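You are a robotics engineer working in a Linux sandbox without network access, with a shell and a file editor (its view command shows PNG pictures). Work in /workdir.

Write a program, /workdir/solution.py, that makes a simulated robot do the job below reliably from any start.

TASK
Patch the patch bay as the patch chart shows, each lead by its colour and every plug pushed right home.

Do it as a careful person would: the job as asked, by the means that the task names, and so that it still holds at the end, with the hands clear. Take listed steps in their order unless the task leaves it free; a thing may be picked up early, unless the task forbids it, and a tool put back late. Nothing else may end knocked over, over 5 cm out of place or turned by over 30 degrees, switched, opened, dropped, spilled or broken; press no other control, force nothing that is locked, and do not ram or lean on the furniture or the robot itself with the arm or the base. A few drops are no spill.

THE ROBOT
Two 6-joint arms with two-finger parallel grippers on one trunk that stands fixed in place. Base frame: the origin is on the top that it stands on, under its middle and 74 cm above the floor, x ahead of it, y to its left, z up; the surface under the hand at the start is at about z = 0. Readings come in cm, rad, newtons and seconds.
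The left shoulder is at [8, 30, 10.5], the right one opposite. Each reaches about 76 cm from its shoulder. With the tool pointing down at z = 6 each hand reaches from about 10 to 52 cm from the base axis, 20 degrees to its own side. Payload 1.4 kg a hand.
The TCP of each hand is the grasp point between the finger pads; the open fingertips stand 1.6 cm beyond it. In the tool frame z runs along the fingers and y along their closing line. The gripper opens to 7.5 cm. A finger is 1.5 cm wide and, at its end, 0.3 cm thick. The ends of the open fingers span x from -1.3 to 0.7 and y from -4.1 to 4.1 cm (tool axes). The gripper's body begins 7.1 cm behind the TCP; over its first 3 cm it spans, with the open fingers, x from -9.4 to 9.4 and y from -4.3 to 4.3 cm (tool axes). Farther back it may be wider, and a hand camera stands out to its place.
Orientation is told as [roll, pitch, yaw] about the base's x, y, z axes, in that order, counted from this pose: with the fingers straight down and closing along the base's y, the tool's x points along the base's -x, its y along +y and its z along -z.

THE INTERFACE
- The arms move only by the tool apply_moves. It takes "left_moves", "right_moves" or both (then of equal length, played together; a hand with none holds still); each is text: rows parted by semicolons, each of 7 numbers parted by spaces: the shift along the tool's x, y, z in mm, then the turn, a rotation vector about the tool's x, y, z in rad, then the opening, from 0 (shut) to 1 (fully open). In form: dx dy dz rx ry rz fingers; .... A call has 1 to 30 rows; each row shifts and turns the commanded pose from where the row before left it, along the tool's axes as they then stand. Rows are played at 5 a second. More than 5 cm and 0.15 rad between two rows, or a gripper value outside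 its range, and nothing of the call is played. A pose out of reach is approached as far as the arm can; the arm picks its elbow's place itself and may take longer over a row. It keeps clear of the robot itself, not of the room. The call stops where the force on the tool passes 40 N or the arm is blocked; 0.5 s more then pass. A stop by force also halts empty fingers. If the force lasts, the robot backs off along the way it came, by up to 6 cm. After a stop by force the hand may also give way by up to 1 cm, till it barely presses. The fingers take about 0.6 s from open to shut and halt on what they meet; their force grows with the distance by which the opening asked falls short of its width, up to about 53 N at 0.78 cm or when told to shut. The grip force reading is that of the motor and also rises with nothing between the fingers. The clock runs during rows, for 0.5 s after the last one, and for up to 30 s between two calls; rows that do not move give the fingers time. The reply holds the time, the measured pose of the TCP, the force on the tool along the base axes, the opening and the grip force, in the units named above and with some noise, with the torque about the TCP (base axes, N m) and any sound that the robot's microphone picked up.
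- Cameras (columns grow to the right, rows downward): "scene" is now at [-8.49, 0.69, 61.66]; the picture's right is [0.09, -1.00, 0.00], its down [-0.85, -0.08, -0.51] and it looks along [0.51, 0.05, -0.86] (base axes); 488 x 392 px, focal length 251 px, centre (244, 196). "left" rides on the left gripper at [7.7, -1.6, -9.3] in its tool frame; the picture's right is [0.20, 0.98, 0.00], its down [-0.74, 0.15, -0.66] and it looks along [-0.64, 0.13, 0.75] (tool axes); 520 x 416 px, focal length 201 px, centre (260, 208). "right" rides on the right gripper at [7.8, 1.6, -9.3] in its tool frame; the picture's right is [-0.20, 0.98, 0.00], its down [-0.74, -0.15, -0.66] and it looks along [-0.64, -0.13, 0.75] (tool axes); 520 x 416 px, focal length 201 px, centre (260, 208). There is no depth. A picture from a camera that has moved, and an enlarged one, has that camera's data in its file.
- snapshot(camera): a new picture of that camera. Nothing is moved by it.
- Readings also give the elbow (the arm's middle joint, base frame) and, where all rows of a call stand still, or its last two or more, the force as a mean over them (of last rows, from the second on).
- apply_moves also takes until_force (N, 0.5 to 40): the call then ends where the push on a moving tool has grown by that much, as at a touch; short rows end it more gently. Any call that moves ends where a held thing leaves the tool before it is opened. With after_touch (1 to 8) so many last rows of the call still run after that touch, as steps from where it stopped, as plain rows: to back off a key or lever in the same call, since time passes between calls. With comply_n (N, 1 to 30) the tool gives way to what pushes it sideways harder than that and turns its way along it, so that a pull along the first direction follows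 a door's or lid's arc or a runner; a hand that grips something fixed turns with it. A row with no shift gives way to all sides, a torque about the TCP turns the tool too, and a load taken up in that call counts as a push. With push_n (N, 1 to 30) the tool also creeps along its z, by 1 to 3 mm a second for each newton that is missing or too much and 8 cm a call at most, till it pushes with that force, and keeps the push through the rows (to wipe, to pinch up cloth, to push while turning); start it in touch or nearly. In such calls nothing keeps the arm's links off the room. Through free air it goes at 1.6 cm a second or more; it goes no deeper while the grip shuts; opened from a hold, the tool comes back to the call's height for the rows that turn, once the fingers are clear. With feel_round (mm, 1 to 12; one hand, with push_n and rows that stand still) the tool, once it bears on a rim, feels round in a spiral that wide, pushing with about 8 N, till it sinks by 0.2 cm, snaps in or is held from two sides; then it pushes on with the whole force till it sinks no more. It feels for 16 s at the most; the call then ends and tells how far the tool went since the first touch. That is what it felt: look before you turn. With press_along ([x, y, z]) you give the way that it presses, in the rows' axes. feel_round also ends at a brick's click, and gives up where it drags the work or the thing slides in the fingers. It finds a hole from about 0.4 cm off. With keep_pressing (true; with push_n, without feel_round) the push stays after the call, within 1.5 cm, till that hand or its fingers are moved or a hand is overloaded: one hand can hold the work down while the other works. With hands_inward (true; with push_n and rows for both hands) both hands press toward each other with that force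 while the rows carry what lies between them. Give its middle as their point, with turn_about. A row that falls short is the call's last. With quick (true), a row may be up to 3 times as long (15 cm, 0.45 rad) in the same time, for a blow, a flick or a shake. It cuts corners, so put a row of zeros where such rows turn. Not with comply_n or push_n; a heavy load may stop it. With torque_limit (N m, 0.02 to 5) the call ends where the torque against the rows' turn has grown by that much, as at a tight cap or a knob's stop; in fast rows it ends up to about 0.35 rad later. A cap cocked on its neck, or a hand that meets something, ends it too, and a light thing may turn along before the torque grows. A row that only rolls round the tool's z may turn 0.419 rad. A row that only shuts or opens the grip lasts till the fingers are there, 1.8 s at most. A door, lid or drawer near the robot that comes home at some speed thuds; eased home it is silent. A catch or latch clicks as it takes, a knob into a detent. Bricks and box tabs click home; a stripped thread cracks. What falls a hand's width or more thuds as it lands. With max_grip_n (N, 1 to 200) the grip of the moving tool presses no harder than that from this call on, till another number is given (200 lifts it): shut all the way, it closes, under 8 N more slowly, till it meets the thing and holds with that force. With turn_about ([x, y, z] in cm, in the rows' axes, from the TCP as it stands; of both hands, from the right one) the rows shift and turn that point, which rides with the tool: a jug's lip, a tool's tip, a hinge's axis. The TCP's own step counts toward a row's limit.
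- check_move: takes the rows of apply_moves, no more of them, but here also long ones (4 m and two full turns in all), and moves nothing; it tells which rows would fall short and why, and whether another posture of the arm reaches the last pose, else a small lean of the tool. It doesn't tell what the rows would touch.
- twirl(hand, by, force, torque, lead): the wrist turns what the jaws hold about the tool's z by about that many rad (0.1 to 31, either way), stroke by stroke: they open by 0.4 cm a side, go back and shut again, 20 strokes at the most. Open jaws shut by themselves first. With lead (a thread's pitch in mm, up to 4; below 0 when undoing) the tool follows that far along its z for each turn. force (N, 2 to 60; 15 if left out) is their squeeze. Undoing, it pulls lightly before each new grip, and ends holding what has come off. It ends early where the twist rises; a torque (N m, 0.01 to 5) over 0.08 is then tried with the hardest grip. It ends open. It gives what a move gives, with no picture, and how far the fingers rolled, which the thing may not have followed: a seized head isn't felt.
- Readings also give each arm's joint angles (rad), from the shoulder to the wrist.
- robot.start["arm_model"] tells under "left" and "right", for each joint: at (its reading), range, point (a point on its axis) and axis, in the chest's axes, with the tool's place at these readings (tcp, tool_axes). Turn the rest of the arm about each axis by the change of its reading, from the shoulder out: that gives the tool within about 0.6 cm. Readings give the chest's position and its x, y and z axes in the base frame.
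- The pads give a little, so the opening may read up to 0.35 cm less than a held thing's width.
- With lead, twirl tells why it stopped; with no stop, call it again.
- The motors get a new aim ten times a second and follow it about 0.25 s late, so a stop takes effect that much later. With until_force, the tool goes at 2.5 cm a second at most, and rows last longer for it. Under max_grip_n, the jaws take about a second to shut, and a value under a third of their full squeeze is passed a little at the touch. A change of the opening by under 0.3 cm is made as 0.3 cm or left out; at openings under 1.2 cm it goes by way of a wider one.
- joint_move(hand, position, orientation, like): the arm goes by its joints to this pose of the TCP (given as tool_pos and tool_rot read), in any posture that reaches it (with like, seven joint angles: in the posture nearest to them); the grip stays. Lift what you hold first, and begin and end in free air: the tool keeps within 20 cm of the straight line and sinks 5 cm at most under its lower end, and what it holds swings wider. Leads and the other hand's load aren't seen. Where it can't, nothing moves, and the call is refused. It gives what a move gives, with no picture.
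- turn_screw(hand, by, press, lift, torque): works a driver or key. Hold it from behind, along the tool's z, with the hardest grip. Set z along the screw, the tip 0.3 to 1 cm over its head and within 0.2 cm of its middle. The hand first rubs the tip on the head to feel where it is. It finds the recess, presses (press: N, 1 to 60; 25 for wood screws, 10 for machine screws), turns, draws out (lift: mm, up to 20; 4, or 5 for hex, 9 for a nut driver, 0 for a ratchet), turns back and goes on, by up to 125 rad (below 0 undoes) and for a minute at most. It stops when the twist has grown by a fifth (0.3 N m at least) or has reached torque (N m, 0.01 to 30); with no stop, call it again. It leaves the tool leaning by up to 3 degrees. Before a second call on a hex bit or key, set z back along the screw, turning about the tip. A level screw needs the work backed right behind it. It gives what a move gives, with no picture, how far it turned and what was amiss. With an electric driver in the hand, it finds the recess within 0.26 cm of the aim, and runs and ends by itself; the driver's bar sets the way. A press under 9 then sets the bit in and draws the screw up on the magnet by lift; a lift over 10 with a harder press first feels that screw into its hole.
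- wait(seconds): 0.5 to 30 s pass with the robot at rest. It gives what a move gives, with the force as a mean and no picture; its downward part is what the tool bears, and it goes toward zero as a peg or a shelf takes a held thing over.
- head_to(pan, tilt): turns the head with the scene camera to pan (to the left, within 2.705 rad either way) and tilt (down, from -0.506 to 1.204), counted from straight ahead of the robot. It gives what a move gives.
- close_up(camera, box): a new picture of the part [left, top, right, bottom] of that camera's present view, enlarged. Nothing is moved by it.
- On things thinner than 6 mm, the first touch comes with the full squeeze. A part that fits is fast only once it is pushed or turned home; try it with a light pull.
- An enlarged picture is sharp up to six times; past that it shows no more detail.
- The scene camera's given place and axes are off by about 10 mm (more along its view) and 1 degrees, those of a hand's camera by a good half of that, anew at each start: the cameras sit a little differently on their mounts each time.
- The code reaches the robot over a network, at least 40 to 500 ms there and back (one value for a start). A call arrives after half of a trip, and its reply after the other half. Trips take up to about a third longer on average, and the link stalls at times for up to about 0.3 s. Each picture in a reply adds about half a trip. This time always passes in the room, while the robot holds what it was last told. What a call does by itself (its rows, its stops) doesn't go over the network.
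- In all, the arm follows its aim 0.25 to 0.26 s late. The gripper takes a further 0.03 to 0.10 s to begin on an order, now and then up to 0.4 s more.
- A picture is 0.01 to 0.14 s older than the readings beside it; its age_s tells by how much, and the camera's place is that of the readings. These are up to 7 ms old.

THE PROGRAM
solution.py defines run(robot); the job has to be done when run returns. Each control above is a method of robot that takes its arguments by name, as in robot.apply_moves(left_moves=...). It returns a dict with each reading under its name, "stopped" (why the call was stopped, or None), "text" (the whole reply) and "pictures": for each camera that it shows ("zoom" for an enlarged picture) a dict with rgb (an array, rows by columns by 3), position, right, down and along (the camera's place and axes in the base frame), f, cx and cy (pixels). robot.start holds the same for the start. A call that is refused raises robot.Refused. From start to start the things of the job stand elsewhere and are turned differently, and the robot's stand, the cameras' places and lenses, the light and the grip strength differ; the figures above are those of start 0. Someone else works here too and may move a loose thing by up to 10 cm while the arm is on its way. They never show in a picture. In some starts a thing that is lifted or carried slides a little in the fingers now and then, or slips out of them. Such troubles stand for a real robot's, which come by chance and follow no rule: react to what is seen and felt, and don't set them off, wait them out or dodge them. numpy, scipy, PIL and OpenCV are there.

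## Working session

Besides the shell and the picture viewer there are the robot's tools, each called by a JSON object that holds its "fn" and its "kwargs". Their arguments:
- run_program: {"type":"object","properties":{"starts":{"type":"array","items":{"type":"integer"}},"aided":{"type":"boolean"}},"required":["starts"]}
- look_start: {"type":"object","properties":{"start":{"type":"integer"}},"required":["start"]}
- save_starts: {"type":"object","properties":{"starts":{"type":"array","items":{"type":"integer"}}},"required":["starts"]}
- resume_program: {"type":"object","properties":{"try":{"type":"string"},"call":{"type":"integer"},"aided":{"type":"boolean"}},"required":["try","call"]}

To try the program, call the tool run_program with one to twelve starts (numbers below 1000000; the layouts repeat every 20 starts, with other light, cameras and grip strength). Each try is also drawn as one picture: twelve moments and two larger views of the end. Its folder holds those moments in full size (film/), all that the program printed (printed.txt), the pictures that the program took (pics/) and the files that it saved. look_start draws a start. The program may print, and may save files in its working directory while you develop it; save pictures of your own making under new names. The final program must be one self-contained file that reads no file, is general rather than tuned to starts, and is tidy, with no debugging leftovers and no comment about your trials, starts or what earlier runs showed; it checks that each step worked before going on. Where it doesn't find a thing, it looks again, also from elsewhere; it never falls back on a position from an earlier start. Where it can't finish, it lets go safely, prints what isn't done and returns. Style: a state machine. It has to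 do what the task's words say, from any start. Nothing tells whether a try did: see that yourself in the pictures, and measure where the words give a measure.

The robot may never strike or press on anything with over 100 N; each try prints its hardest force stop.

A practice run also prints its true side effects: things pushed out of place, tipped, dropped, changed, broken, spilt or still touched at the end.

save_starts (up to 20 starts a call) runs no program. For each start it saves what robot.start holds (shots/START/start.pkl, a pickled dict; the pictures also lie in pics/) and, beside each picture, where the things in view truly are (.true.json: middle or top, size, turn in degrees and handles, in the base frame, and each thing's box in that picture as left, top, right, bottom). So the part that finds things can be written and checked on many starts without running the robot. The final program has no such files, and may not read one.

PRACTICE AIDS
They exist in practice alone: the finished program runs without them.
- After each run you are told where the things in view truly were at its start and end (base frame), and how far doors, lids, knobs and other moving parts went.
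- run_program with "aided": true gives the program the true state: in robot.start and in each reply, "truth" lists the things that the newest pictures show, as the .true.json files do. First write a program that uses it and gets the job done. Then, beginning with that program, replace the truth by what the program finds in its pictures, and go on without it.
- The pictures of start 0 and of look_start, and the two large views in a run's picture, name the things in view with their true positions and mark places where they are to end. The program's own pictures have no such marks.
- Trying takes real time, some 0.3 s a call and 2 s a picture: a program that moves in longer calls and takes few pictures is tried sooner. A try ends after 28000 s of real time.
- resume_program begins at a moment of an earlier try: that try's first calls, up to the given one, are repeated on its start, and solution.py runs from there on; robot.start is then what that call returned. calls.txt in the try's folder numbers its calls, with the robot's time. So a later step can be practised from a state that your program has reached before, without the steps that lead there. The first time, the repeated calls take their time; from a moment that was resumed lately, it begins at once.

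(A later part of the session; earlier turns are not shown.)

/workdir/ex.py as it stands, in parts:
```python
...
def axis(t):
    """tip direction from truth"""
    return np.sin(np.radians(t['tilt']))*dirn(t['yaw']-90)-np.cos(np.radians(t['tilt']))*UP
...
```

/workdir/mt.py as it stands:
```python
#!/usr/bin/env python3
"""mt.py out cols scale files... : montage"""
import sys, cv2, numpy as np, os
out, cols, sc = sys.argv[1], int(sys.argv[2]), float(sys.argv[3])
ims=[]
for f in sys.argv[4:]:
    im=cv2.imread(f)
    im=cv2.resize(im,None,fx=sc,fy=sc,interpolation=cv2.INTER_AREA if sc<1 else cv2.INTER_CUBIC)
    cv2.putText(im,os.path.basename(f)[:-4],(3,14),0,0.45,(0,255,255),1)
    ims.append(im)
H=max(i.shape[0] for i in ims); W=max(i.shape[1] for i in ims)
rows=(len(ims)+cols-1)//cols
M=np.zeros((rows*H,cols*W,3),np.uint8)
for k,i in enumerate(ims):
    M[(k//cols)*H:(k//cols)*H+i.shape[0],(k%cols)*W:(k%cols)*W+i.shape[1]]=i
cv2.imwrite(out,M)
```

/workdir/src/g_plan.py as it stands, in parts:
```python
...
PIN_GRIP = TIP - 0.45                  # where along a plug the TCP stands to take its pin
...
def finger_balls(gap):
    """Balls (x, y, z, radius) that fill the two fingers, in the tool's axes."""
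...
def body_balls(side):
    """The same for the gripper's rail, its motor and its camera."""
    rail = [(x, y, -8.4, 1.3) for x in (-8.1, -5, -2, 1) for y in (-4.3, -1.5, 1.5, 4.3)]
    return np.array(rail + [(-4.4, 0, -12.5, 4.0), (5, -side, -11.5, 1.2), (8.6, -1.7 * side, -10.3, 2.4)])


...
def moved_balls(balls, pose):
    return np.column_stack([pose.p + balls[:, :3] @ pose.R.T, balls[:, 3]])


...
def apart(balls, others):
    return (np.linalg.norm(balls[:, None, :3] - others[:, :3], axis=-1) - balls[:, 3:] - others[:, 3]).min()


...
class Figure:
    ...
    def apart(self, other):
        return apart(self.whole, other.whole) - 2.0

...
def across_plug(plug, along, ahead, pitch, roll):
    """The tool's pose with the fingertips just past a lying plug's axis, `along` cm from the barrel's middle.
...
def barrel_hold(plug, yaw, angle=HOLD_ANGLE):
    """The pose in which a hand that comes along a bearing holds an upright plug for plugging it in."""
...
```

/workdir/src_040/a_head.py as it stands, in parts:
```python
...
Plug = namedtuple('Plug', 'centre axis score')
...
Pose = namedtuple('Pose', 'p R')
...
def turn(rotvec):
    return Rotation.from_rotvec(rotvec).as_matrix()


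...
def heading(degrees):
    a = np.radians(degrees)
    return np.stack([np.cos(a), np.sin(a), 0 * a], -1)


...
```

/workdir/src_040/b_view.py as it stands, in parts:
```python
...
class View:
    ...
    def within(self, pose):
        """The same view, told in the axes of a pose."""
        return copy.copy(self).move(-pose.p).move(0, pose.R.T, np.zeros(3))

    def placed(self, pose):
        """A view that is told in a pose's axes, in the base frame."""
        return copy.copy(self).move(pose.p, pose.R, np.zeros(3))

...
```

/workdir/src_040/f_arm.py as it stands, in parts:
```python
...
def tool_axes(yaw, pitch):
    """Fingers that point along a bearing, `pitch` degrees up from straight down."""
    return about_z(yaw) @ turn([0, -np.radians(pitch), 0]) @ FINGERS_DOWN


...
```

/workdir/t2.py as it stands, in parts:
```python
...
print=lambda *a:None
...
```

View /workdir/v/a.png

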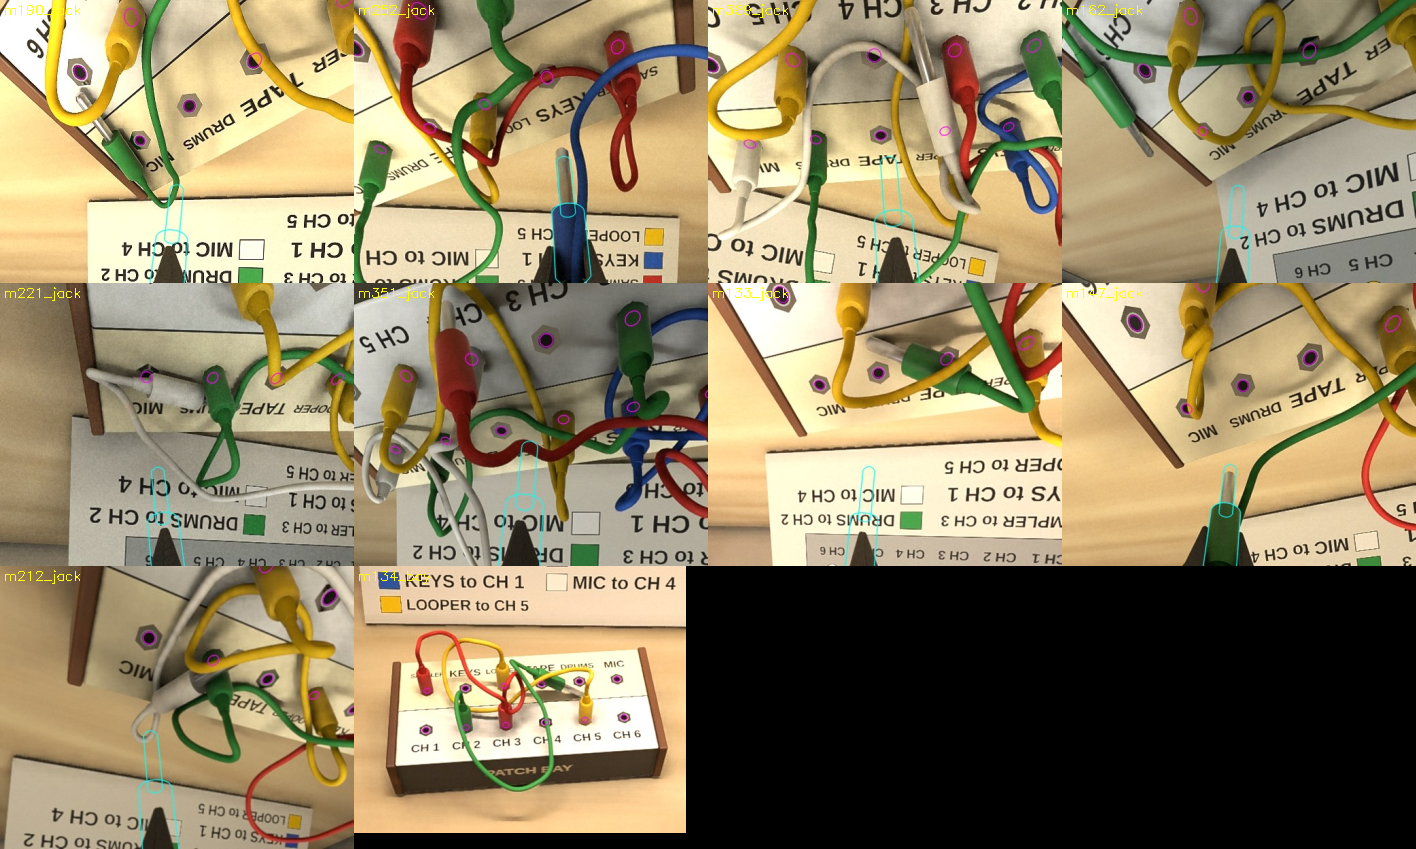

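```bash
cd /workdir; cat > v/t51.py <<'E'
import glob,re,numpy as np
for f in sorted(glob.glob('runs/03[6-9]*/log.txt')+glob.glob('runs/04*/log.txt')):
    s='';out=[]
    for l in open(f):
        if l.startswith('====='): s=l.split()[1]
        m=re.match(r'  mv (\S+) (\w) \[(.*?)\] lag \[(.*?)\] F \[(.*?)\]',l)
        if m and s in('OFFER','DRAW','AIM','APPROACH','SURVEY','TAKE','SHIFT','RELEASE','SEARCH','REVISIT','RECOVER','SET_UP'):
            lag=np.linalg.norm([float(x) for x in m[4].split()])
            if lag>2.0: out.append('%s@%s%s:%.1f/%dN'%(s,m[1],m[2],lag,np.linalg.norm([float(x) for x in m[5].split()])))
    print(f.split('/')[1],' '.join(out)[:600])
E
python v/t51.py
```

```text
036_start52 TAKE@609.2r:2.1/6N TAKE@612.6r:4.1/4N TAKE@626.2r:2.9/4N TAKE@633.0r:2.2/9N TAKE@640.6r:3.9/6N TAKE@670.1r:4.1/4N TAKE@684.0r:2.4/3N TAKE@693.9r:2.1/4N TAKE@699.3r:3.2/4N
036_start55 AIM@522.0r:4.5/13N RECOVER@589.1r:2.4/13N RECOVER@594.7r:4.9/5N RECOVER@752.0r:5.4/4N RECOVER@753.6r:3.4/6N RECOVER@809.0r:5.4/4N
036_start61 
036_start69 
037_start50 
037_start51 
037_start53 DRAW@139.0l:2.4/3N DRAW@179.1l:2.3/1N
037_start56 
038_start64 TAKE@480.3r:4.7/13N TAKE@483.1r:5.4/2N TAKE@506.2l:25.8/2N RECOVER@509.9l:3.9/20N RECOVER@511.2l:24.1/3N TAKE@729.6r:5.4/6N TAKE@736.6r:2.8/12N TAKE@738.9r:2.4/13N TAKE@741.1r:2.2/18N TAKE@743.5r:2.2/20N TAKE@745.0r:5.0/5N TAKE@747.4r:4.2/5N TAKE@781.7r:4.5/6N TAKE@909.4l:31.6/6N RECOVER@912.9l:4.8/5N
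038_start70 
038_start72 
038_start75 TAKE@106.8l:2.2/4N TAKE@122.4l:2.7/3N TAKE@395.0l:28.3/4N RECOVER@398.6l:4.6/2N TAKE@578.1l:32.6/2N RECOVER@581.7l:4.2/2N
039_start81 
039_start84 SHIFT@59.2r:2.2/13N SHIFT@62.0r:2.5/1N AIM@772.1l:4.3/1N AIM@772.1r:3.1/1N
039_start85 
039_start86 TAKE@407.4r:5.0/5N TAKE@425.2r:4.2/3N TAKE@560.7r:2.6/4N TAKE@585.1r:2.6/14N TAKE@590.6r:3.6/3N TAKE@648.1r:2.5/3N TAKE@850.2r:2.3/3N
040_start106 APPROACH@488.4l:2.1/2N OFFER@836.0l:14.2/3N
040_start107 TAKE@976.1r:2.9/4N
040_start118 OFFER@789.5r:2.9/1N
040_start119 OFFER@655.3r:2.9/7N TAKE@688.6r:2.1/4N AIM@699.3l:3.1/10N
041_start102 SHIFT@54.5l:2.7/21N SHIFT@57.2l:2.7/2N
041_start108 TAKE@410.5r:2.2/2N TAKE@429.2r:2.3/3N AIM@1275.8l:3.8/8N AIM@1275.8r:3.9/9N AIM@1279.8r:2.2/11N RECOVER@1323.3l:3.2/1N RECOVER@1324.7l:3.2/1N RECOVER@1326.0l:2.5/5N DRAW@2015.3l:3.0/16N
041_start112 DRAW@669.7l:9.5/18N DRAW@672.1l:9.5/18N DRAW@678.7l:13.8/14N DRAW@679.8l:14.1/15N DRAW@695.3l:9.6/7N DRAW@701.9l:7.2/12N DRAW@702.7l:7.2/10N APPROACH@715.1r:3.6/12N APPROACH@719.4r:9.2/24N RECOVER@724.4r:2.0/2N DRAW@736.7l:11.1/25N DRAW@740.3l:11.0/12N DRAW@747.2l:14.5/3N DRAW@748.2l:14.9/8N DRAW@766.3l:11.0/19N DRAW@768.3l:11.0/19N DRAW@774.9l:11.2/16N DRAW@775.9l:11.3/18N DRAW@791.3l:13.0/22N DRAW@794.5l:12.8/16N DRAW@801.1l:12.5/15N DRAW@802.2l:12.0/16N RECOVER@830.8l:3.1/6N RECOVER@832.6l:3.9/16N RECOVER@837.4l:3.8/3N
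041_start117 TAKE@905.7r:2.4/4N TAKE@922.2r:2.5/4N
```

```bash
cd /workdir; sed -n 810,866p runs/041_start117/log.txt | grep -v "  pic" | cut -c1-150; sed -n 867,935p runs/041_start117/log.txt | grep -vE "  pic|^sight" | cut -c1-150
```

```text
grasp True -2.00 left [16.5  39.99  1.54] [-0.16  0.05 -0.99] 2.20 bias [-0.85  1.44  0.  ]
  mv 756.1 l [15.63 41.36  1.55] lag [-0.24 -0.08 -0.67] F [0 0 8] gap 2.16
  mv 757.4 l [15.77 41.66  1.57] lag [-0.38 -0.38 -0.69] F [1 0 6] gap 0.50
  mv 758.6 l [15.93 41.55  4.36] lag [0.16 0.1  0.28] F [ 0  1 -4] gap 0.50
===== OFFER white (0 4) 758.60
meeting [16. -9. 12.] 85
  mv 763.5 l [15.91 19.97  4.37] lag [-0.14  0.19 -0.4 ] F [1 1 2] gap 0.50
  mv 768.2 l [16.2  -8.54 11.19] lag [-0.51 -0.41  0.07] F [0 3 1] gap 0.50
===== TAKE white (0 4) 768.20
  mv 773.9 r [ 16.65 -14.81  13.5 ] lag [-0.15  0.24 -0.04] F [2 0 3] gap 7.48
sight (0.75 0.78 0.78 0.49) [ 0.57 -0.8  -1.29] [-0.01  0.35 -0.94] (50 53 61 64 72 66 58 51 48)
offer [-2.25 -0.72  4.35] [0.44 0.02 0.9 ]
  mv 776.6 r [ 17.47 -12.66  12.13] lag [-0.   -0.08 -0.18] F [ 1 -2  2] gap 3.48
sight (0.84 0.84 0.54 0.84) [0.01 0.22 0.02] [-0.01  0.36 -0.93] (51 56 63 66 75 70 58 53 49)
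offer [-1.9  -0.02  1.94] [ 0.42 -0.01  0.91]
  mv 779.2 r [ 17.64 -10.85  12.17] lag [0.31 0.78 0.73] F [ 0 -6 -2] gap 3.48
sight (0.79 0.77 0.53 0.79) [-0.1   0.07 -0.02] [-0.01  0.37 -0.93] (50 55 59 61 60 51 44 39 39)
offer [-0.64  0.15  0.72] [ 0.38 -0.01  0.92]
  mv 781.4 r [ 17.63 -10.61  12.29] lag [-0.29  0.44  0.47] F [ 5 -2  1] gap 3.48
sight (0.81 0.81 0.77 0.80) [-0.15 -0.01  0.1 ] [-0.01  0.35 -0.94] (44 50 57 64 67 63 50 43 39)
offer [-0.43  0.25  0.56] [0.42 0.01 0.91]
  mv 783.6 r [ 17.49 -10.63  12.35] lag [-0.25  0.52  0.74] F [ 1 -7 -5] gap 3.48
sight (0.79 0.43 0.44 0.81) [-0.14 -0.05  0.04] [-0.01  0.35 -0.93] (46 50 58 62 69 63 53 45 37)
offer [-0.4   0.25  0.54] [0.41 0.   0.91]
  mv 785.8 r [ 17.4  -10.68  12.47] lag [-0.11  0.7   1.16] F [ 2 -2 -3] gap 3.50
  mv 787.3 r [ 16.47 -13.66  14.37] lag [ 0.15 -1.02 -0.39] F [-2  2 -1] gap 3.48
  mv 790.7 r [ 17.99 -15.14  13.18] lag [ 0.09 -0.29 -0.45] F [2 0 3] gap 7.48
sight (0.89 0.89 0.89 0.51) [ 0.   -0.27 -0.09] [-0.01  0.27 -0.96] (57 68 81 90 91 79 72 64 55)
offer [-2.83 -0.08  3.9 ] [0.52 0.01 0.86]
  mv 793.3 r [ 17.57 -12.88  12.7 ] lag [ 0.04 -0.09 -0.25] F [ 1 -3  1] gap 2.80
sight (0.86 0.86 0.88 0.89) [-0.03  0.14 -0.14] [-0.01  0.36 -0.93] (47 57 72 84 95 93 75 67 56)
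offer [-1.65 -0.06  2.06] [ 0.41 -0.03  0.91]
  mv 795.8 r [ 16.98 -11.76  12.31] lag [0.16 1.04 0.66] F [ 4 -5  2] gap 2.80
sight (0.71 0.71 0.69 0.75) [-0.11  0.39 -0.41] [-0.01  0.31 -0.95] (44 51 57 63 64 63 52 49 39)
offer [-1.12 -0.36  1.48] [ 0.42 -0.01  0.91]
  mv 798.1 r [ 16.77 -11.29  11.6 ] lag [0.11 1.17 0.61] F [ 1 -8  2] gap 2.78
sight (0.76 0.78 0.78 0.78) [-0.17  0.61 -0.83] [-0.03  0.38 -0.92] (45 56 63 72 73 69 62 48 46)
offer [-1.18 -0.42  1.63] [ 0.33 -0.02  0.94]
NOTE stalled
  mv 800.5 r [ 18.86 -13.69  13.66] lag [-0.72 -1.68 -0.34] F [-3  2 -2] gap 2.80
  mv 804.5 r [ 16.38 -14.29  12.56] lag [-0.97 -0.72 -0.73] F [ 1 -2  2] gap 7.50 right hand out of reach, approached as far as the arm can: row 6 (ro
SETBACK TAKE a move was cut short: out of reach
===== RECOVER white (0 4) 804.50
  mv 805.4 r [ 16.38 -14.29  12.56] lag [0. 0. 0.] F [ 3 -2  2] gap 7.50
  mv 806.8 r [ 16.36 -14.31  12.53] lag [0.02 0.02 0.03] F [ 2 -2  2] gap 2.54
  mv 808.3 r [ 16.01 -18.36  15.32] lag [0.06 0.17 0.48] F [-2  3 -2] gap 2.54
  mv 813.5 r [ 25.6  -29.96  32.11] lag [ 0.27 -0.03 -0.09] F [0 3 2] gap 2.54
  mv 814.4 l [15.84 -8.44 10.89] lag [ 0.01 -0.01  0.  ] F [ 1 -2  0] gap 0.50
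===== OFFER white (0 4) 814.40
meeting [ 20. -15.  12.] 70
  mv 816.2 l [ 19.95 -15.11  11.88] lag [ 0.31 -0.2   0.12] F [-3  4 -1] gap 0.50
===== TAKE white (0 4) 816.20
  mv 822.1 r [ 19.37 -21.47  13.32] lag [ 0.04 -0.12 -0.33] F [-1 -3  2] gap 7.50
offer [-3.46  0.18  4.16] [0.51 0.05 0.86]
  mv 824.8 r [ 20.25 -18.7   13.29] lag [0.28 0.   0.06] F [ 0 -2  0] gap 3.50
offer [-1.75 -0.06  2.32] [ 0.47 -0.01  0.89]
  mv 827.5 r [ 21.16 -17.12  13.05] lag [0.36 0.89 0.54] F [ 0 -9 -1] gap 3.48
offer [-0.5   0.29  1.51] [0.39 0.04 0.92]
  mv 829.9 r [ 21.18 -16.7   12.46] lag [-0.06  0.83  0.03] F [ 1 -8  3] gap 3.48
offer [-0.53  0.32  1.54] [0.38 0.03 0.92]
  mv 832.3 r [ 21.19 -16.19  11.84] lag [-0.08  0.78  0.08] F [  2 -13   4] gap 3.46
offer [-0.49  0.31  1.46] [0.39 0.03 0.92]
  mv 834.8 r [ 21.1  -15.7   11.27] lag [-0.02  0.72  0.09] F [  0 -15   3] gap 3.44
  mv 836.6 r [ 19.53 -19.83  13.77] lag [-0.03 -1.67 -0.11] F [-1  3 -2] gap 3.50
  mv 839.4 r [ 20.95 -20.69  12.25] lag [ 0.15 -0.21  0.22] F [ 0 -1  0] gap 7.50
offer [-3.39  0.2   3.33] [0.48 0.01 0.88]
  mv 842.0 r [ 20.85 -18.24  12.91] lag [ 0.32 -0.23  0.4 ] F [ 1 -2 -1] gap 2.82
offer [-1.25 -0.11  1.98] [ 0.48 -0.01  0.88]
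  mv 844.2 r [ 20.85 -17.07  12.67] lag [0.17 0.71 0.36] F [ 2 -5  2] gap 2.84
offer [-0.71 -0.36  1.47] [ 0.4  -0.    0.92]
  mv 846.5 r [ 21.19 -16.57  12.1 ] lag [-0.    0.78  0.19] F [ 0 -7  4] gap 2.82
offer [-0.75 -0.42  1.56] [ 0.38 -0.01  0.93]
  mv 848.8 r [ 21.48 -15.91  11.41] lag [0.08 0.7  0.25] F [ 1 -8  5] gap 2.82
offer [-0.75 -0.46  1.58] [0.35 0.   0.94]
NOTE stalled
  mv 851.7 r [ 21.24 -19.65  12.69] lag [-0.41 -1.38  0.18] F [-2  2 -2] gap 2.82
  mv 853.9 r [ 22.66 -20.92  12.2 ] lag [ 0.15 -0.39  0.28] F [-3  2 -1] gap 7.50
offer [-3.61  0.13  3.46] [0.51 0.   0.86]
  mv 856.4 r [ 22.07 -18.58  12.73] lag [-0.1  -0.02  0.09] F [ 3 -2  2] gap 3.50
offer [-1.66 -0.05  2.08] [ 0.51 -0.01  0.86]
  mv 859.0 r [ 21.46 -17.48  12.47] lag [0.11 1.09 0.56] F [ 1 -7  1] gap 3.50
offer [-1.04 -0.29  1.44] [ 0.38 -0.03  0.92]
  mv 861.4 r [ 21.29 -17.13  11.93] lag [0.04 1.2  0.85] F [  4 -11   1] gap 3.50
offer [-1.1  -0.25  1.5 ] [ 0.35 -0.02  0.94]
NOTE stalled
  mv 863.8 r [ 22.73 -19.39  12.61] lag [ 0.1  -1.69  0.01] F [-3  3 -1] gap 3.50
SETBACK TAKE the right hand doesn't get round the white plug
===== RECOVER white (0 4) 863.80
  mv 864.6 r [ 22.87 -19.17  12.46] lag [-0.14 -0.22  0.15] F [0 2 1] gap 3.50
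```

```bash
cd /workdir; for d in runs/039_start84 runs/039_start86 runs/040_start106 runs/041_start108 runs/041_start117; do grep -B4 "NOTE stalled" $d/log.txt | grep -E "pic|^offer" | tr '\n' ' ' | sed 's/  pic/\n pic/g' | sed "s|^|$(basename $d) |" | cut -c1-100; echo; done
```

```text
039_start84 
039_start84  pic 53 offer offer [-1.22  1.39  2.47] [0.45 0.05 0.89] 
039_start84  pic 57 offer offer [-1.13 -0.45 -0.11] [0.65 0.   0.76] 

039_start86 
039_start86  pic 120 offer offer [-0.85  0.06  1.4 ] [0.36 0.01 0.93] 
039_start86  pic 129 offer offer [-2.   -0.14  1.34] [0.44 0.01 0.9 ] 
039_start86  pic 133 offer offer [-0.81  0.26  1.47] [0.49 0.05 0.87] 
039_start86  pic 141 offer offer [-1.35  0.53  0.81] [0.42 0.02 0.91] 

040_start106 
040_start106  pic 213 offer offer [-0.84 -0.09  0.92] [ 0.41 -0.    0.91] 

041_start108 
041_start108  pic 80 offer offer [-1.03  0.18  1.96] [0.46 0.04 0.89] 

041_start117 
041_start117  pic 169 offer offer [-1.18 -0.42  1.63] [ 0.33 -0.02  0.94] 
041_start117  pic 179 offer offer [-0.75 -0.46  1.58] [0.35 0.   0.94] 
041_start117  pic 183 offer offer [-1.1  -0.25  1.5 ] [ 0.35 -0.02  0.94] 
041_start117  pic 187 offer offer [-1.18 -0.31  0.72] [ 0.41 -0.01  0.91] 
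041_start117  pic 191 offer offer [-1.14  0.09  0.93] [ 0.43 -0.03  0.9 ] 
```

```bash
cd /workdir; rm -f v/a.png; cd runs; python ../mt.py ../v/a.png 3 0.9 041_start117/m169_offer.jpg 041_start117/m175_offer.jpg 041_start117/m179_offer.jpg 041_start117/m187_offer.jpg 040_start106/m213_offer.jpg 041_start108/m080_offer.jpg 041_start117/m216_offer.jpg 041_start108/m296_offer.jpg 041_start108/m316_offer.jpg
```

```text
(no output)
```

View /workdir/v/a.png

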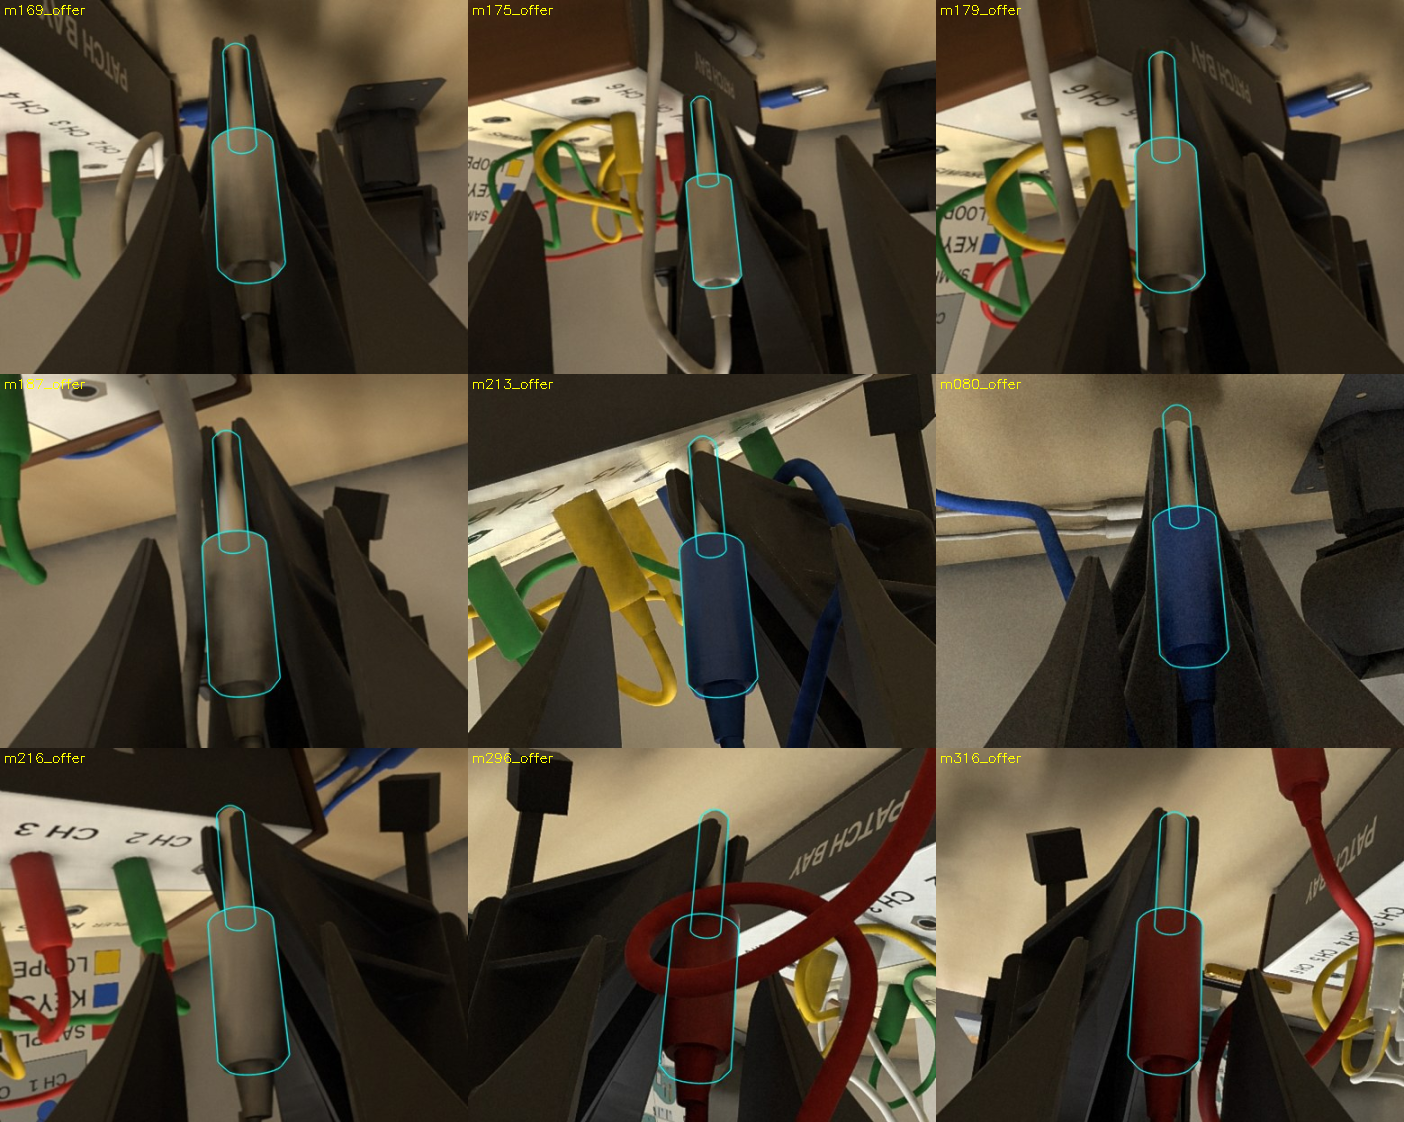

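```bash
cd /workdir; cat > v/t52.py <<'E'
import glob,re,numpy as np
from collections import defaultdict
T=defaultdict(list)
dec={85:85,97:85,73:85,70:70,82:70,58:70,55:55,67:55,43:55}
for f in sorted(glob.glob('runs/03[6-9]*/log.txt')+glob.glob('runs/04*/log.txt')):
    txt=open(f).read()
    for m in re.finditer(r'meeting \[(.*?)\] (\S+)\n(.*?)===== TAKE (\w+).*?\n(.*?)(?======)',txt,re.S):
        if '=====' in m[3]: continue
        yaw=int(float(m[2])); ac=dec.get(abs(yaw)); body=m[5]
        offs=[np.array([float(x) for x in o.split()]) for o in re.findall(r'\noffer \[(.*?)\]',body)]
        if not offs: continue
        # split attempts
        att=[[offs[0]]]
        for a,b in zip(offs,offs[1:]):
            if b[2]>3.0 and a[2]<3.0: att.append([b])
            else: att[-1].append(b)
        ok='SETBACK' not in body
        for k,a in enumerate(att):
            good=ok and k==len(att)-1
            why='ok' if good else ('gap' if np.all(np.abs(a[-1]-[.2,0,.7])<0.56) else 'short' if len(a)>=4 else 'lost')
            rel=ac+[0,15,30 if ac<80 else -15][min(k,2)]
            T[(rel,k>0)].append((why,len(a),f.split('/')[1][9:]+m[4][0]))
for k in sorted(T):
    v=T[k]; print(k,len(v),'looks %.1f'%np.mean([x[1] for x in v if x[0]=='ok'] or [0]),{w:sum(x[0]==w for x in v) for w in('ok','short','gap','lost')},[x[2] for x in v if x[0]=='short'])
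E
python v/t52.py
```

```text
(55, False) 15 looks 3.5 {'ok': 11, 'short': 2, 'gap': 0, 'lost': 2} ['86b', '86b']
(70, False) 29 looks 3.7 {'ok': 23, 'short': 2, 'gap': 3, 'lost': 1} ['106b', '117w']
(70, True) 7 looks 3.5 {'ok': 2, 'short': 4, 'gap': 1, 'lost': 0} ['52b', '52b', '86b', '117w']
(85, False) 151 looks 3.7 {'ok': 134, 'short': 12, 'gap': 4, 'lost': 1} ['52b', '52b', '64w', '72g', '75g', '84y', '107w', '119g', '119g', '108b', '117w', '117w']
(85, True) 5 looks 3.0 {'ok': 1, 'short': 4, 'gap': 0, 'lost': 0} ['86b', '86b', '106b', '117w']
(100, True) 18 looks 4.1 {'ok': 9, 'short': 8, 'gap': 1, 'lost': 0} ['52b', '52b', '75g', '84y', '108b', '117w', '117w', '117w']
```

```bash
cd /workdir; ls runs/041_start117/film runs/041_start108/film; ls runs/041_start117 | grep -v "^m[0-9]"; grep -n "TAKE" runs/041_start108/log.txt | head -8; grep -nE "^ *(1[5-9][0-9]|2[0-4][0-9])[ :.]" runs/041_start108/calls.txt | head -3; head -3 runs/041_start108/calls.txt
```

```text
runs/041_start108/film:
00_0s.png
01_47s.png
02_112s.png
03_186s.png
04_293s.png
05_466s.png
06_711s.png
07_885s.png
08_1094s.png
09_1349s.png
10_1763s.png
11_2124s.png

runs/041_start117/film:
00_0s.png
01_45s.png
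02_95s.png
03_153s.png
04_249s.png
05_392s.png
06_604s.png
07_746s.png
08_921s.png
09_1148s.png
10_1414s.png
11_1661s.png
calls.txt
film
film.png
log.txt
pics
printed.txt
solution.py
39:===== TAKE yellow None 47.00
139:===== TAKE yellow (0 2) 146.90
144:SETBACK TAKE the right hand hasn't got the yellow plug: its fingers are 0.0 cm apart
270:===== TAKE yellow (0 2) 278.00
377:===== TAKE blue (1 4) 375.40
434:SETBACK TAKE the right hand doesn't get round the blue plug
444:===== TAKE blue (1 4) 441.80
604:===== TAKE blue (0 1) 631.80
150:150 255.6 s apply_moves
151:151 255.8 s close_up
152:152 259.4 s apply_moves
1 0.2 s check_move
2 3.9 s apply_moves
3 5.0 s apply_moves
```

```bash
cd /workdir; rm -f v/a.png; python -c "
import cv2
im=cv2.imread('runs/041_start117/film/08_921s.png'); print(im.shape)
cv2.imwrite('v/a.png',cv2.resize(im,None,fx=2,fy=2,interpolation=cv2.INTER_CUBIC))"; sed -n 984,1003p runs/041_start117/log.txt | grep -vE "^sight" | cut -c1-130
```

```text
(400, 640, 3)
  mv 910.8 r [20.44  5.74 13.29] lag [0.31 0.16 0.38] F [-4 -3 -3] gap 3.48
  pic 193 offer
offer [-1.92 -0.2   1.52] [ 0.49 -0.    0.87]
  mv 913.4 r [21.11  6.88 13.75] lag [0.56 0.76 0.12] F [-4 -8 -1] gap 3.46
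  pic 194 offer
offer [-0.63  0.11  0.84] [0.5  0.   0.87]
  mv 915.8 r [20.98  6.95 13.77] lag [0.38 1.02 0.53] F [-2 -6  0] gap 3.46
  pic 195 offer
offer [-0.64  0.1   0.87] [0.5  0.   0.86]
  mv 918.2 r [20.92  7.05 13.78] lag [0.24 1.05 0.47] F [-2 -8  0] gap 3.44
  pic 196 offer
offer [-0.63  0.09  0.83] [ 0.5  -0.    0.87]
  mv 920.5 r [20.95  7.07 13.81] lag [0.28 1.01 0.67] F [ 1 -6  2] gap 3.46
  mv 922.2 r [20.29  4.7  14.69] lag [-1.03 -2.14 -0.81] F [4 2 1] gap 3.48
SETBACK TAKE the right hand doesn't get round the white plug
===== RECOVER white (0 4) 922.20
```

View /workdir/v/a.png

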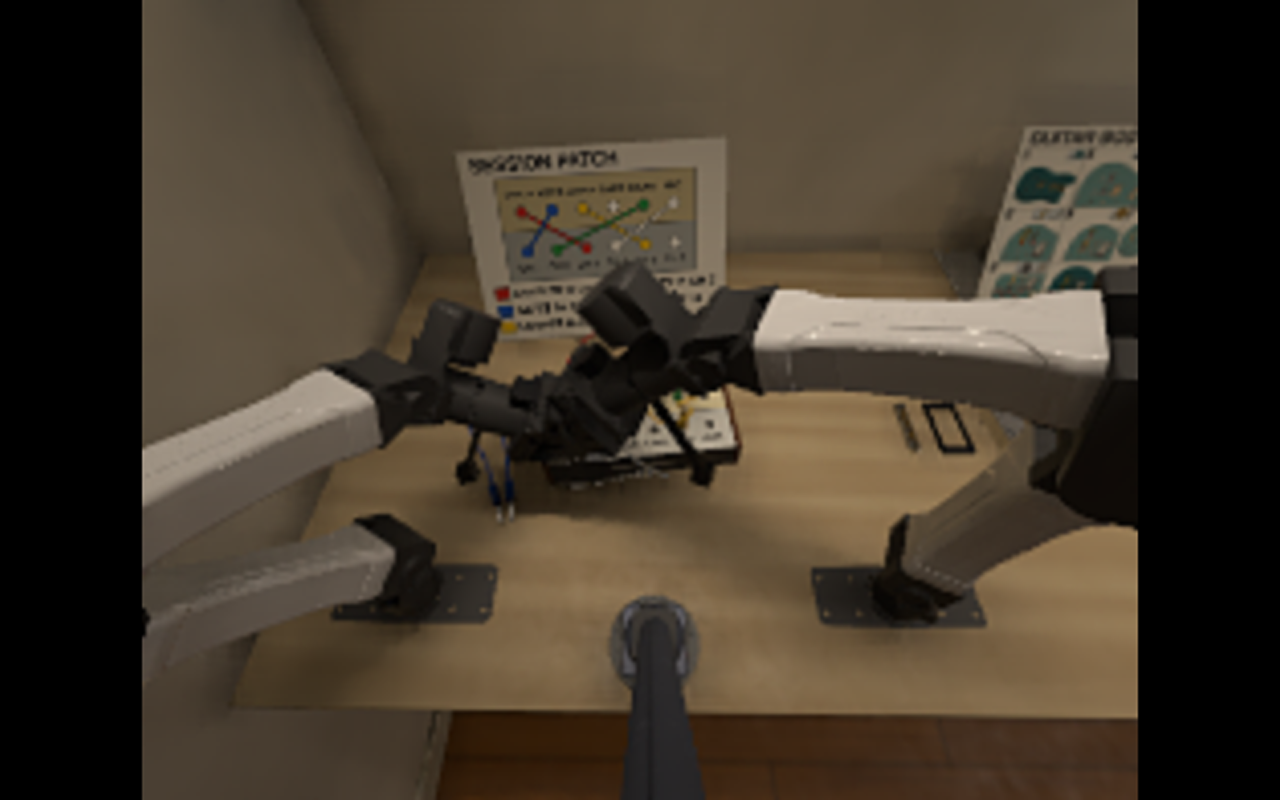

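```bash
cd /workdir; cat > v/t53.py <<'E'
exec(open('/workdir/v/dev.py').read())
lying=Plug(np.array([20,30,0.7]),heading(180),1)
for pitch in (0,6,-12):
  g=across_plug(lying,PIN_GRIP,1,pitch,0); held=within(lying,g)
  lean=np.degrees(np.arctan2(held.axis[2], held.axis[0]))
  for tilt in (0,10,-10):
   for across in (85,70,55,100):
    side=1
    give=Pose(np.array([20,0,13.]),tool_axes(-90*side,75-lean))
    h=held._replace(axis=turn([0,np.radians(tilt),0])@held.axis); tip=held.centre+PIN_GRIP*held.axis; h=h._replace(centre=tip-PIN_GRIP*h.axis)
    plug=placed(h,give); hold=barrel_hold(plug,across*side)
    G={'gf':moved_balls(finger_balls(0.5),give),'gb':moved_balls(body_balls(1),give)}
    Tk={'tf':moved_balls(finger_balls(3.5),hold),'tb':moved_balls(body_balls(-1),hold)}
    print(pitch,tilt,across,plug.axis,{a+b:round(apart(G[a],Tk[b]),1) for a in G for b in Tk})
E
python v/t53.py | head -14
```

```text
0 0 85 [-0.    0.26 -0.97] {'gftf': np.float64(1.4), 'gftb': np.float64(8.6), 'gbtf': np.float64(5.6), 'gbtb': np.float64(7.6)}
0 0 70 [-0.    0.26 -0.97] {'gftf': np.float64(0.9), 'gftb': np.float64(8.2), 'gbtf': np.float64(5.0), 'gbtb': np.float64(7.1)}
0 0 55 [-0.    0.26 -0.97] {'gftf': np.float64(0.6), 'gftb': np.float64(7.6), 'gbtf': np.float64(4.7), 'gbtb': np.float64(6.7)}
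0 0 100 [-0.    0.26 -0.97] {'gftf': np.float64(1.2), 'gftb': np.float64(8.5), 'gbtf': np.float64(5.4), 'gbtb': np.float64(7.4)}
0 10 85 [-0.    0.42 -0.91] {'gftf': np.float64(1.9), 'gftb': np.float64(10.2), 'gbtf': np.float64(7.2), 'gbtb': np.float64(9.8)}
0 10 70 [-0.    0.42 -0.91] {'gftf': np.float64(1.5), 'gftb': np.float64(9.7), 'gbtf': np.float64(6.7), 'gbtb': np.float64(9.3)}
0 10 55 [-0.    0.42 -0.91] {'gftf': np.float64(1.2), 'gftb': np.float64(9.1), 'gbtf': np.float64(6.3), 'gbtb': np.float64(8.8)}
0 10 100 [-0.    0.42 -0.91] {'gftf': np.float64(1.8), 'gftb': np.float64(10.1), 'gbtf': np.float64(7.0), 'gbtb': np.float64(9.6)}
0 -10 85 [-0.    0.09 -1.  ] {'gftf': np.float64(0.8), 'gftb': np.float64(7.1), 'gbtf': np.float64(3.8), 'gbtb': np.float64(5.5)}
0 -10 70 [-0.    0.09 -1.  ] {'gftf': np.float64(0.4), 'gftb': np.float64(6.8), 'gbtf': np.float64(3.2), 'gbtb': np.float64(5.1)}
0 -10 55 [-0.    0.09 -1.  ] {'gftf': np.float64(0.1), 'gftb': np.float64(6.2), 'gbtf': np.float64(2.8), 'gbtb': np.float64(4.7)}
0 -10 100 [-0.    0.09 -1.  ] {'gftf': np.float64(0.7), 'gftb': np.float64(7.0), 'gbtf': np.float64(3.6), 'gbtb': np.float64(5.3)}
6 0 85 [-0.    0.26 -0.97] {'gftf': np.float64(1.7), 'gftb': np.float64(9.5), 'gbtf': np.float64(6.6), 'gbtb': np.float64(8.9)}
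6 0 70 [-0.    0.26 -0.97] {'gftf': np.float64(1.3), 'gftb': np.float64(9.1), 'gbtf': np.float64(6.0), 'gbtb': np.float64(8.4)}
```

```bash
cd /workdir; cat > v/t54.py <<'E'
import glob,re,numpy as np
np.set_printoptions(precision=2,suppress=True,linewidth=200)
R=[]
dec={85:85,97:85,73:85,70:70,82:70,58:70,55:55,67:55,43:55}
fl=lambda s:np.array([float(x) for x in s.split()])
for f in sorted(glob.glob('runs/03[6-9]*/log.txt')+glob.glob('runs/04*/log.txt')):
    txt=open(f).read()
    for m in re.finditer(r'meeting \[(.*?)\] (\S+)\n(.*?)===== TAKE (\w+).*?\n(.*?)(?======)',txt,re.S):
        if '=====' in m[3]: continue
        yaw=int(float(m[2])); ac=dec.get(abs(yaw)); body=m[5]
        offs=[(fl(a),fl(b)) for a,b in re.findall(r'\noffer \[(.*?)\] \[(.*?)\]',body)]
        sights=[(fl(a),fl(b)) for a,b in re.findall(r'sight \(.*?\) \[(.*?)\] \[(.*?)\]',body)]
        if len(offs)<3: continue
        att=[offs[0]]
        for a,b in zip(offs,offs[1:]):
            if b[0][2]>3.0 and a[0][2]<3.0: break
            att.append(b)
        ok='SETBACK' not in body and len(att)==len(offs)
        short=not ok and len(att)>=4 and not np.all(np.abs(att[-1][0]-[.2,0,.7])<0.56)
        if not(ok or short): continue
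        g=re.findall(r'grasp True \S+ \w+ \[.*?\] \[(.*?)\]',txt[:m.start()])[-1]
        ly=re.findall(r'lying \(.*?\) \(\[(.*?)\] \[(.*?)\]',txt[:m.start()])[-1]
        ax=fl(ly[1]); gz=fl(g); rel=np.degrees(np.arcsin(gz@ax))
        sd=np.sign(yaw)
        R.append((short,f.split('/')[1][9:]+m[4][0],ac,int(sd),round(np.degrees(np.arcsin(att[1][1][0]))),round(np.degrees(np.arcsin(sights[1][1][1]*sd))),round(rel),round(ax[2],2),round(sights[0][0][2],1),fl(m[1]),att[-1][0]))
for r in R:
    if r[0]: print(*r)
A=np.array([r[4:9] for r in R if not r[0]]); print(np.percentile(A,[5,25,50,75,95],axis=0))
print('side',[(s,sum(r[3]==s for r in R),sum(r[3]==s and r[0] for r in R)) for s in(1,-1)])
E
python v/t54.py
```

```text
True 52b 85 1 29 16 0 -0.13 -0.4 [18.  6. 12.] [-1.14 -0.47  0.73]
True 52b 85 1 35 7 0 -0.13 -0.3 [20.  6. 12.] [-1.2  -0.88  0.54]
True 64w 85 1 24 18 12 0.07 2.5 [20.  6. 12.] [-2.32  0.19  1.54]
True 72g 85 -1 30 16 0 0.0 -0.6 [20.  9. 12.] [0.36 0.16 1.47]
True 75g 85 -1 31 15 6 0.0 -2.3 [22.  12.  13.5] [-0.8  -0.72  0.51]
True 84y 85 -1 29 17 6 -0.05 -3.5 [20. -9. 12.] [-1.22  1.39  2.47]
True 86b 55 1 29 21 12 -0.1 -0.0 [18.   6.  13.5] [-0.85  0.06  1.4 ]
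True 86b 55 1 25 23 12 -0.1 -0.0 [18.   6.  13.5] [-0.81  0.26  1.47]
True 106b 70 1 28 35 12 -0.24 -0.3 [18.  0. 12.] [-0.84 -0.09  0.92]
True 107w 85 1 27 16 12 -0.04 -0.2 [20.  6. 12.] [-0.66 -0.12  0.9 ]
True 119g 85 -1 27 19 0 -0.0 0.1 [20. -6. 12.] [ 0.91 -0.26  1.01]
True 119g 85 -1 25 30 0 -0.15 -1.1 [22. 12. 12.] [ 0.43 -0.63  0.76]
True 108b 85 1 27 19 12 -0.02 -1.0 [20.  6. 12.] [-1.03  0.18  1.96]
True 117w 85 1 25 21 12 -0.04 -1.3 [16. -9. 12.] [-0.4   0.25  0.54]
True 117w 70 1 28 17 12 -0.04 -0.1 [ 20. -15.  12.] [-0.49  0.31  1.46]
True 117w 85 1 25 19 12 -0.04 0.5 [20.  9. 12.] [-1.18 -0.31  0.72]
[[22.35 13.   -6.   -0.16 -1.9 ]
 [25.   15.    0.   -0.06 -0.8 ]
 [27.   17.    0.   -0.02 -0.25]
 [30.   20.    0.    0.    0.2 ]
 [33.   25.   12.    0.05  1.9 ]]
side [(1, 102, 11), (-1, 82, 5)]
```

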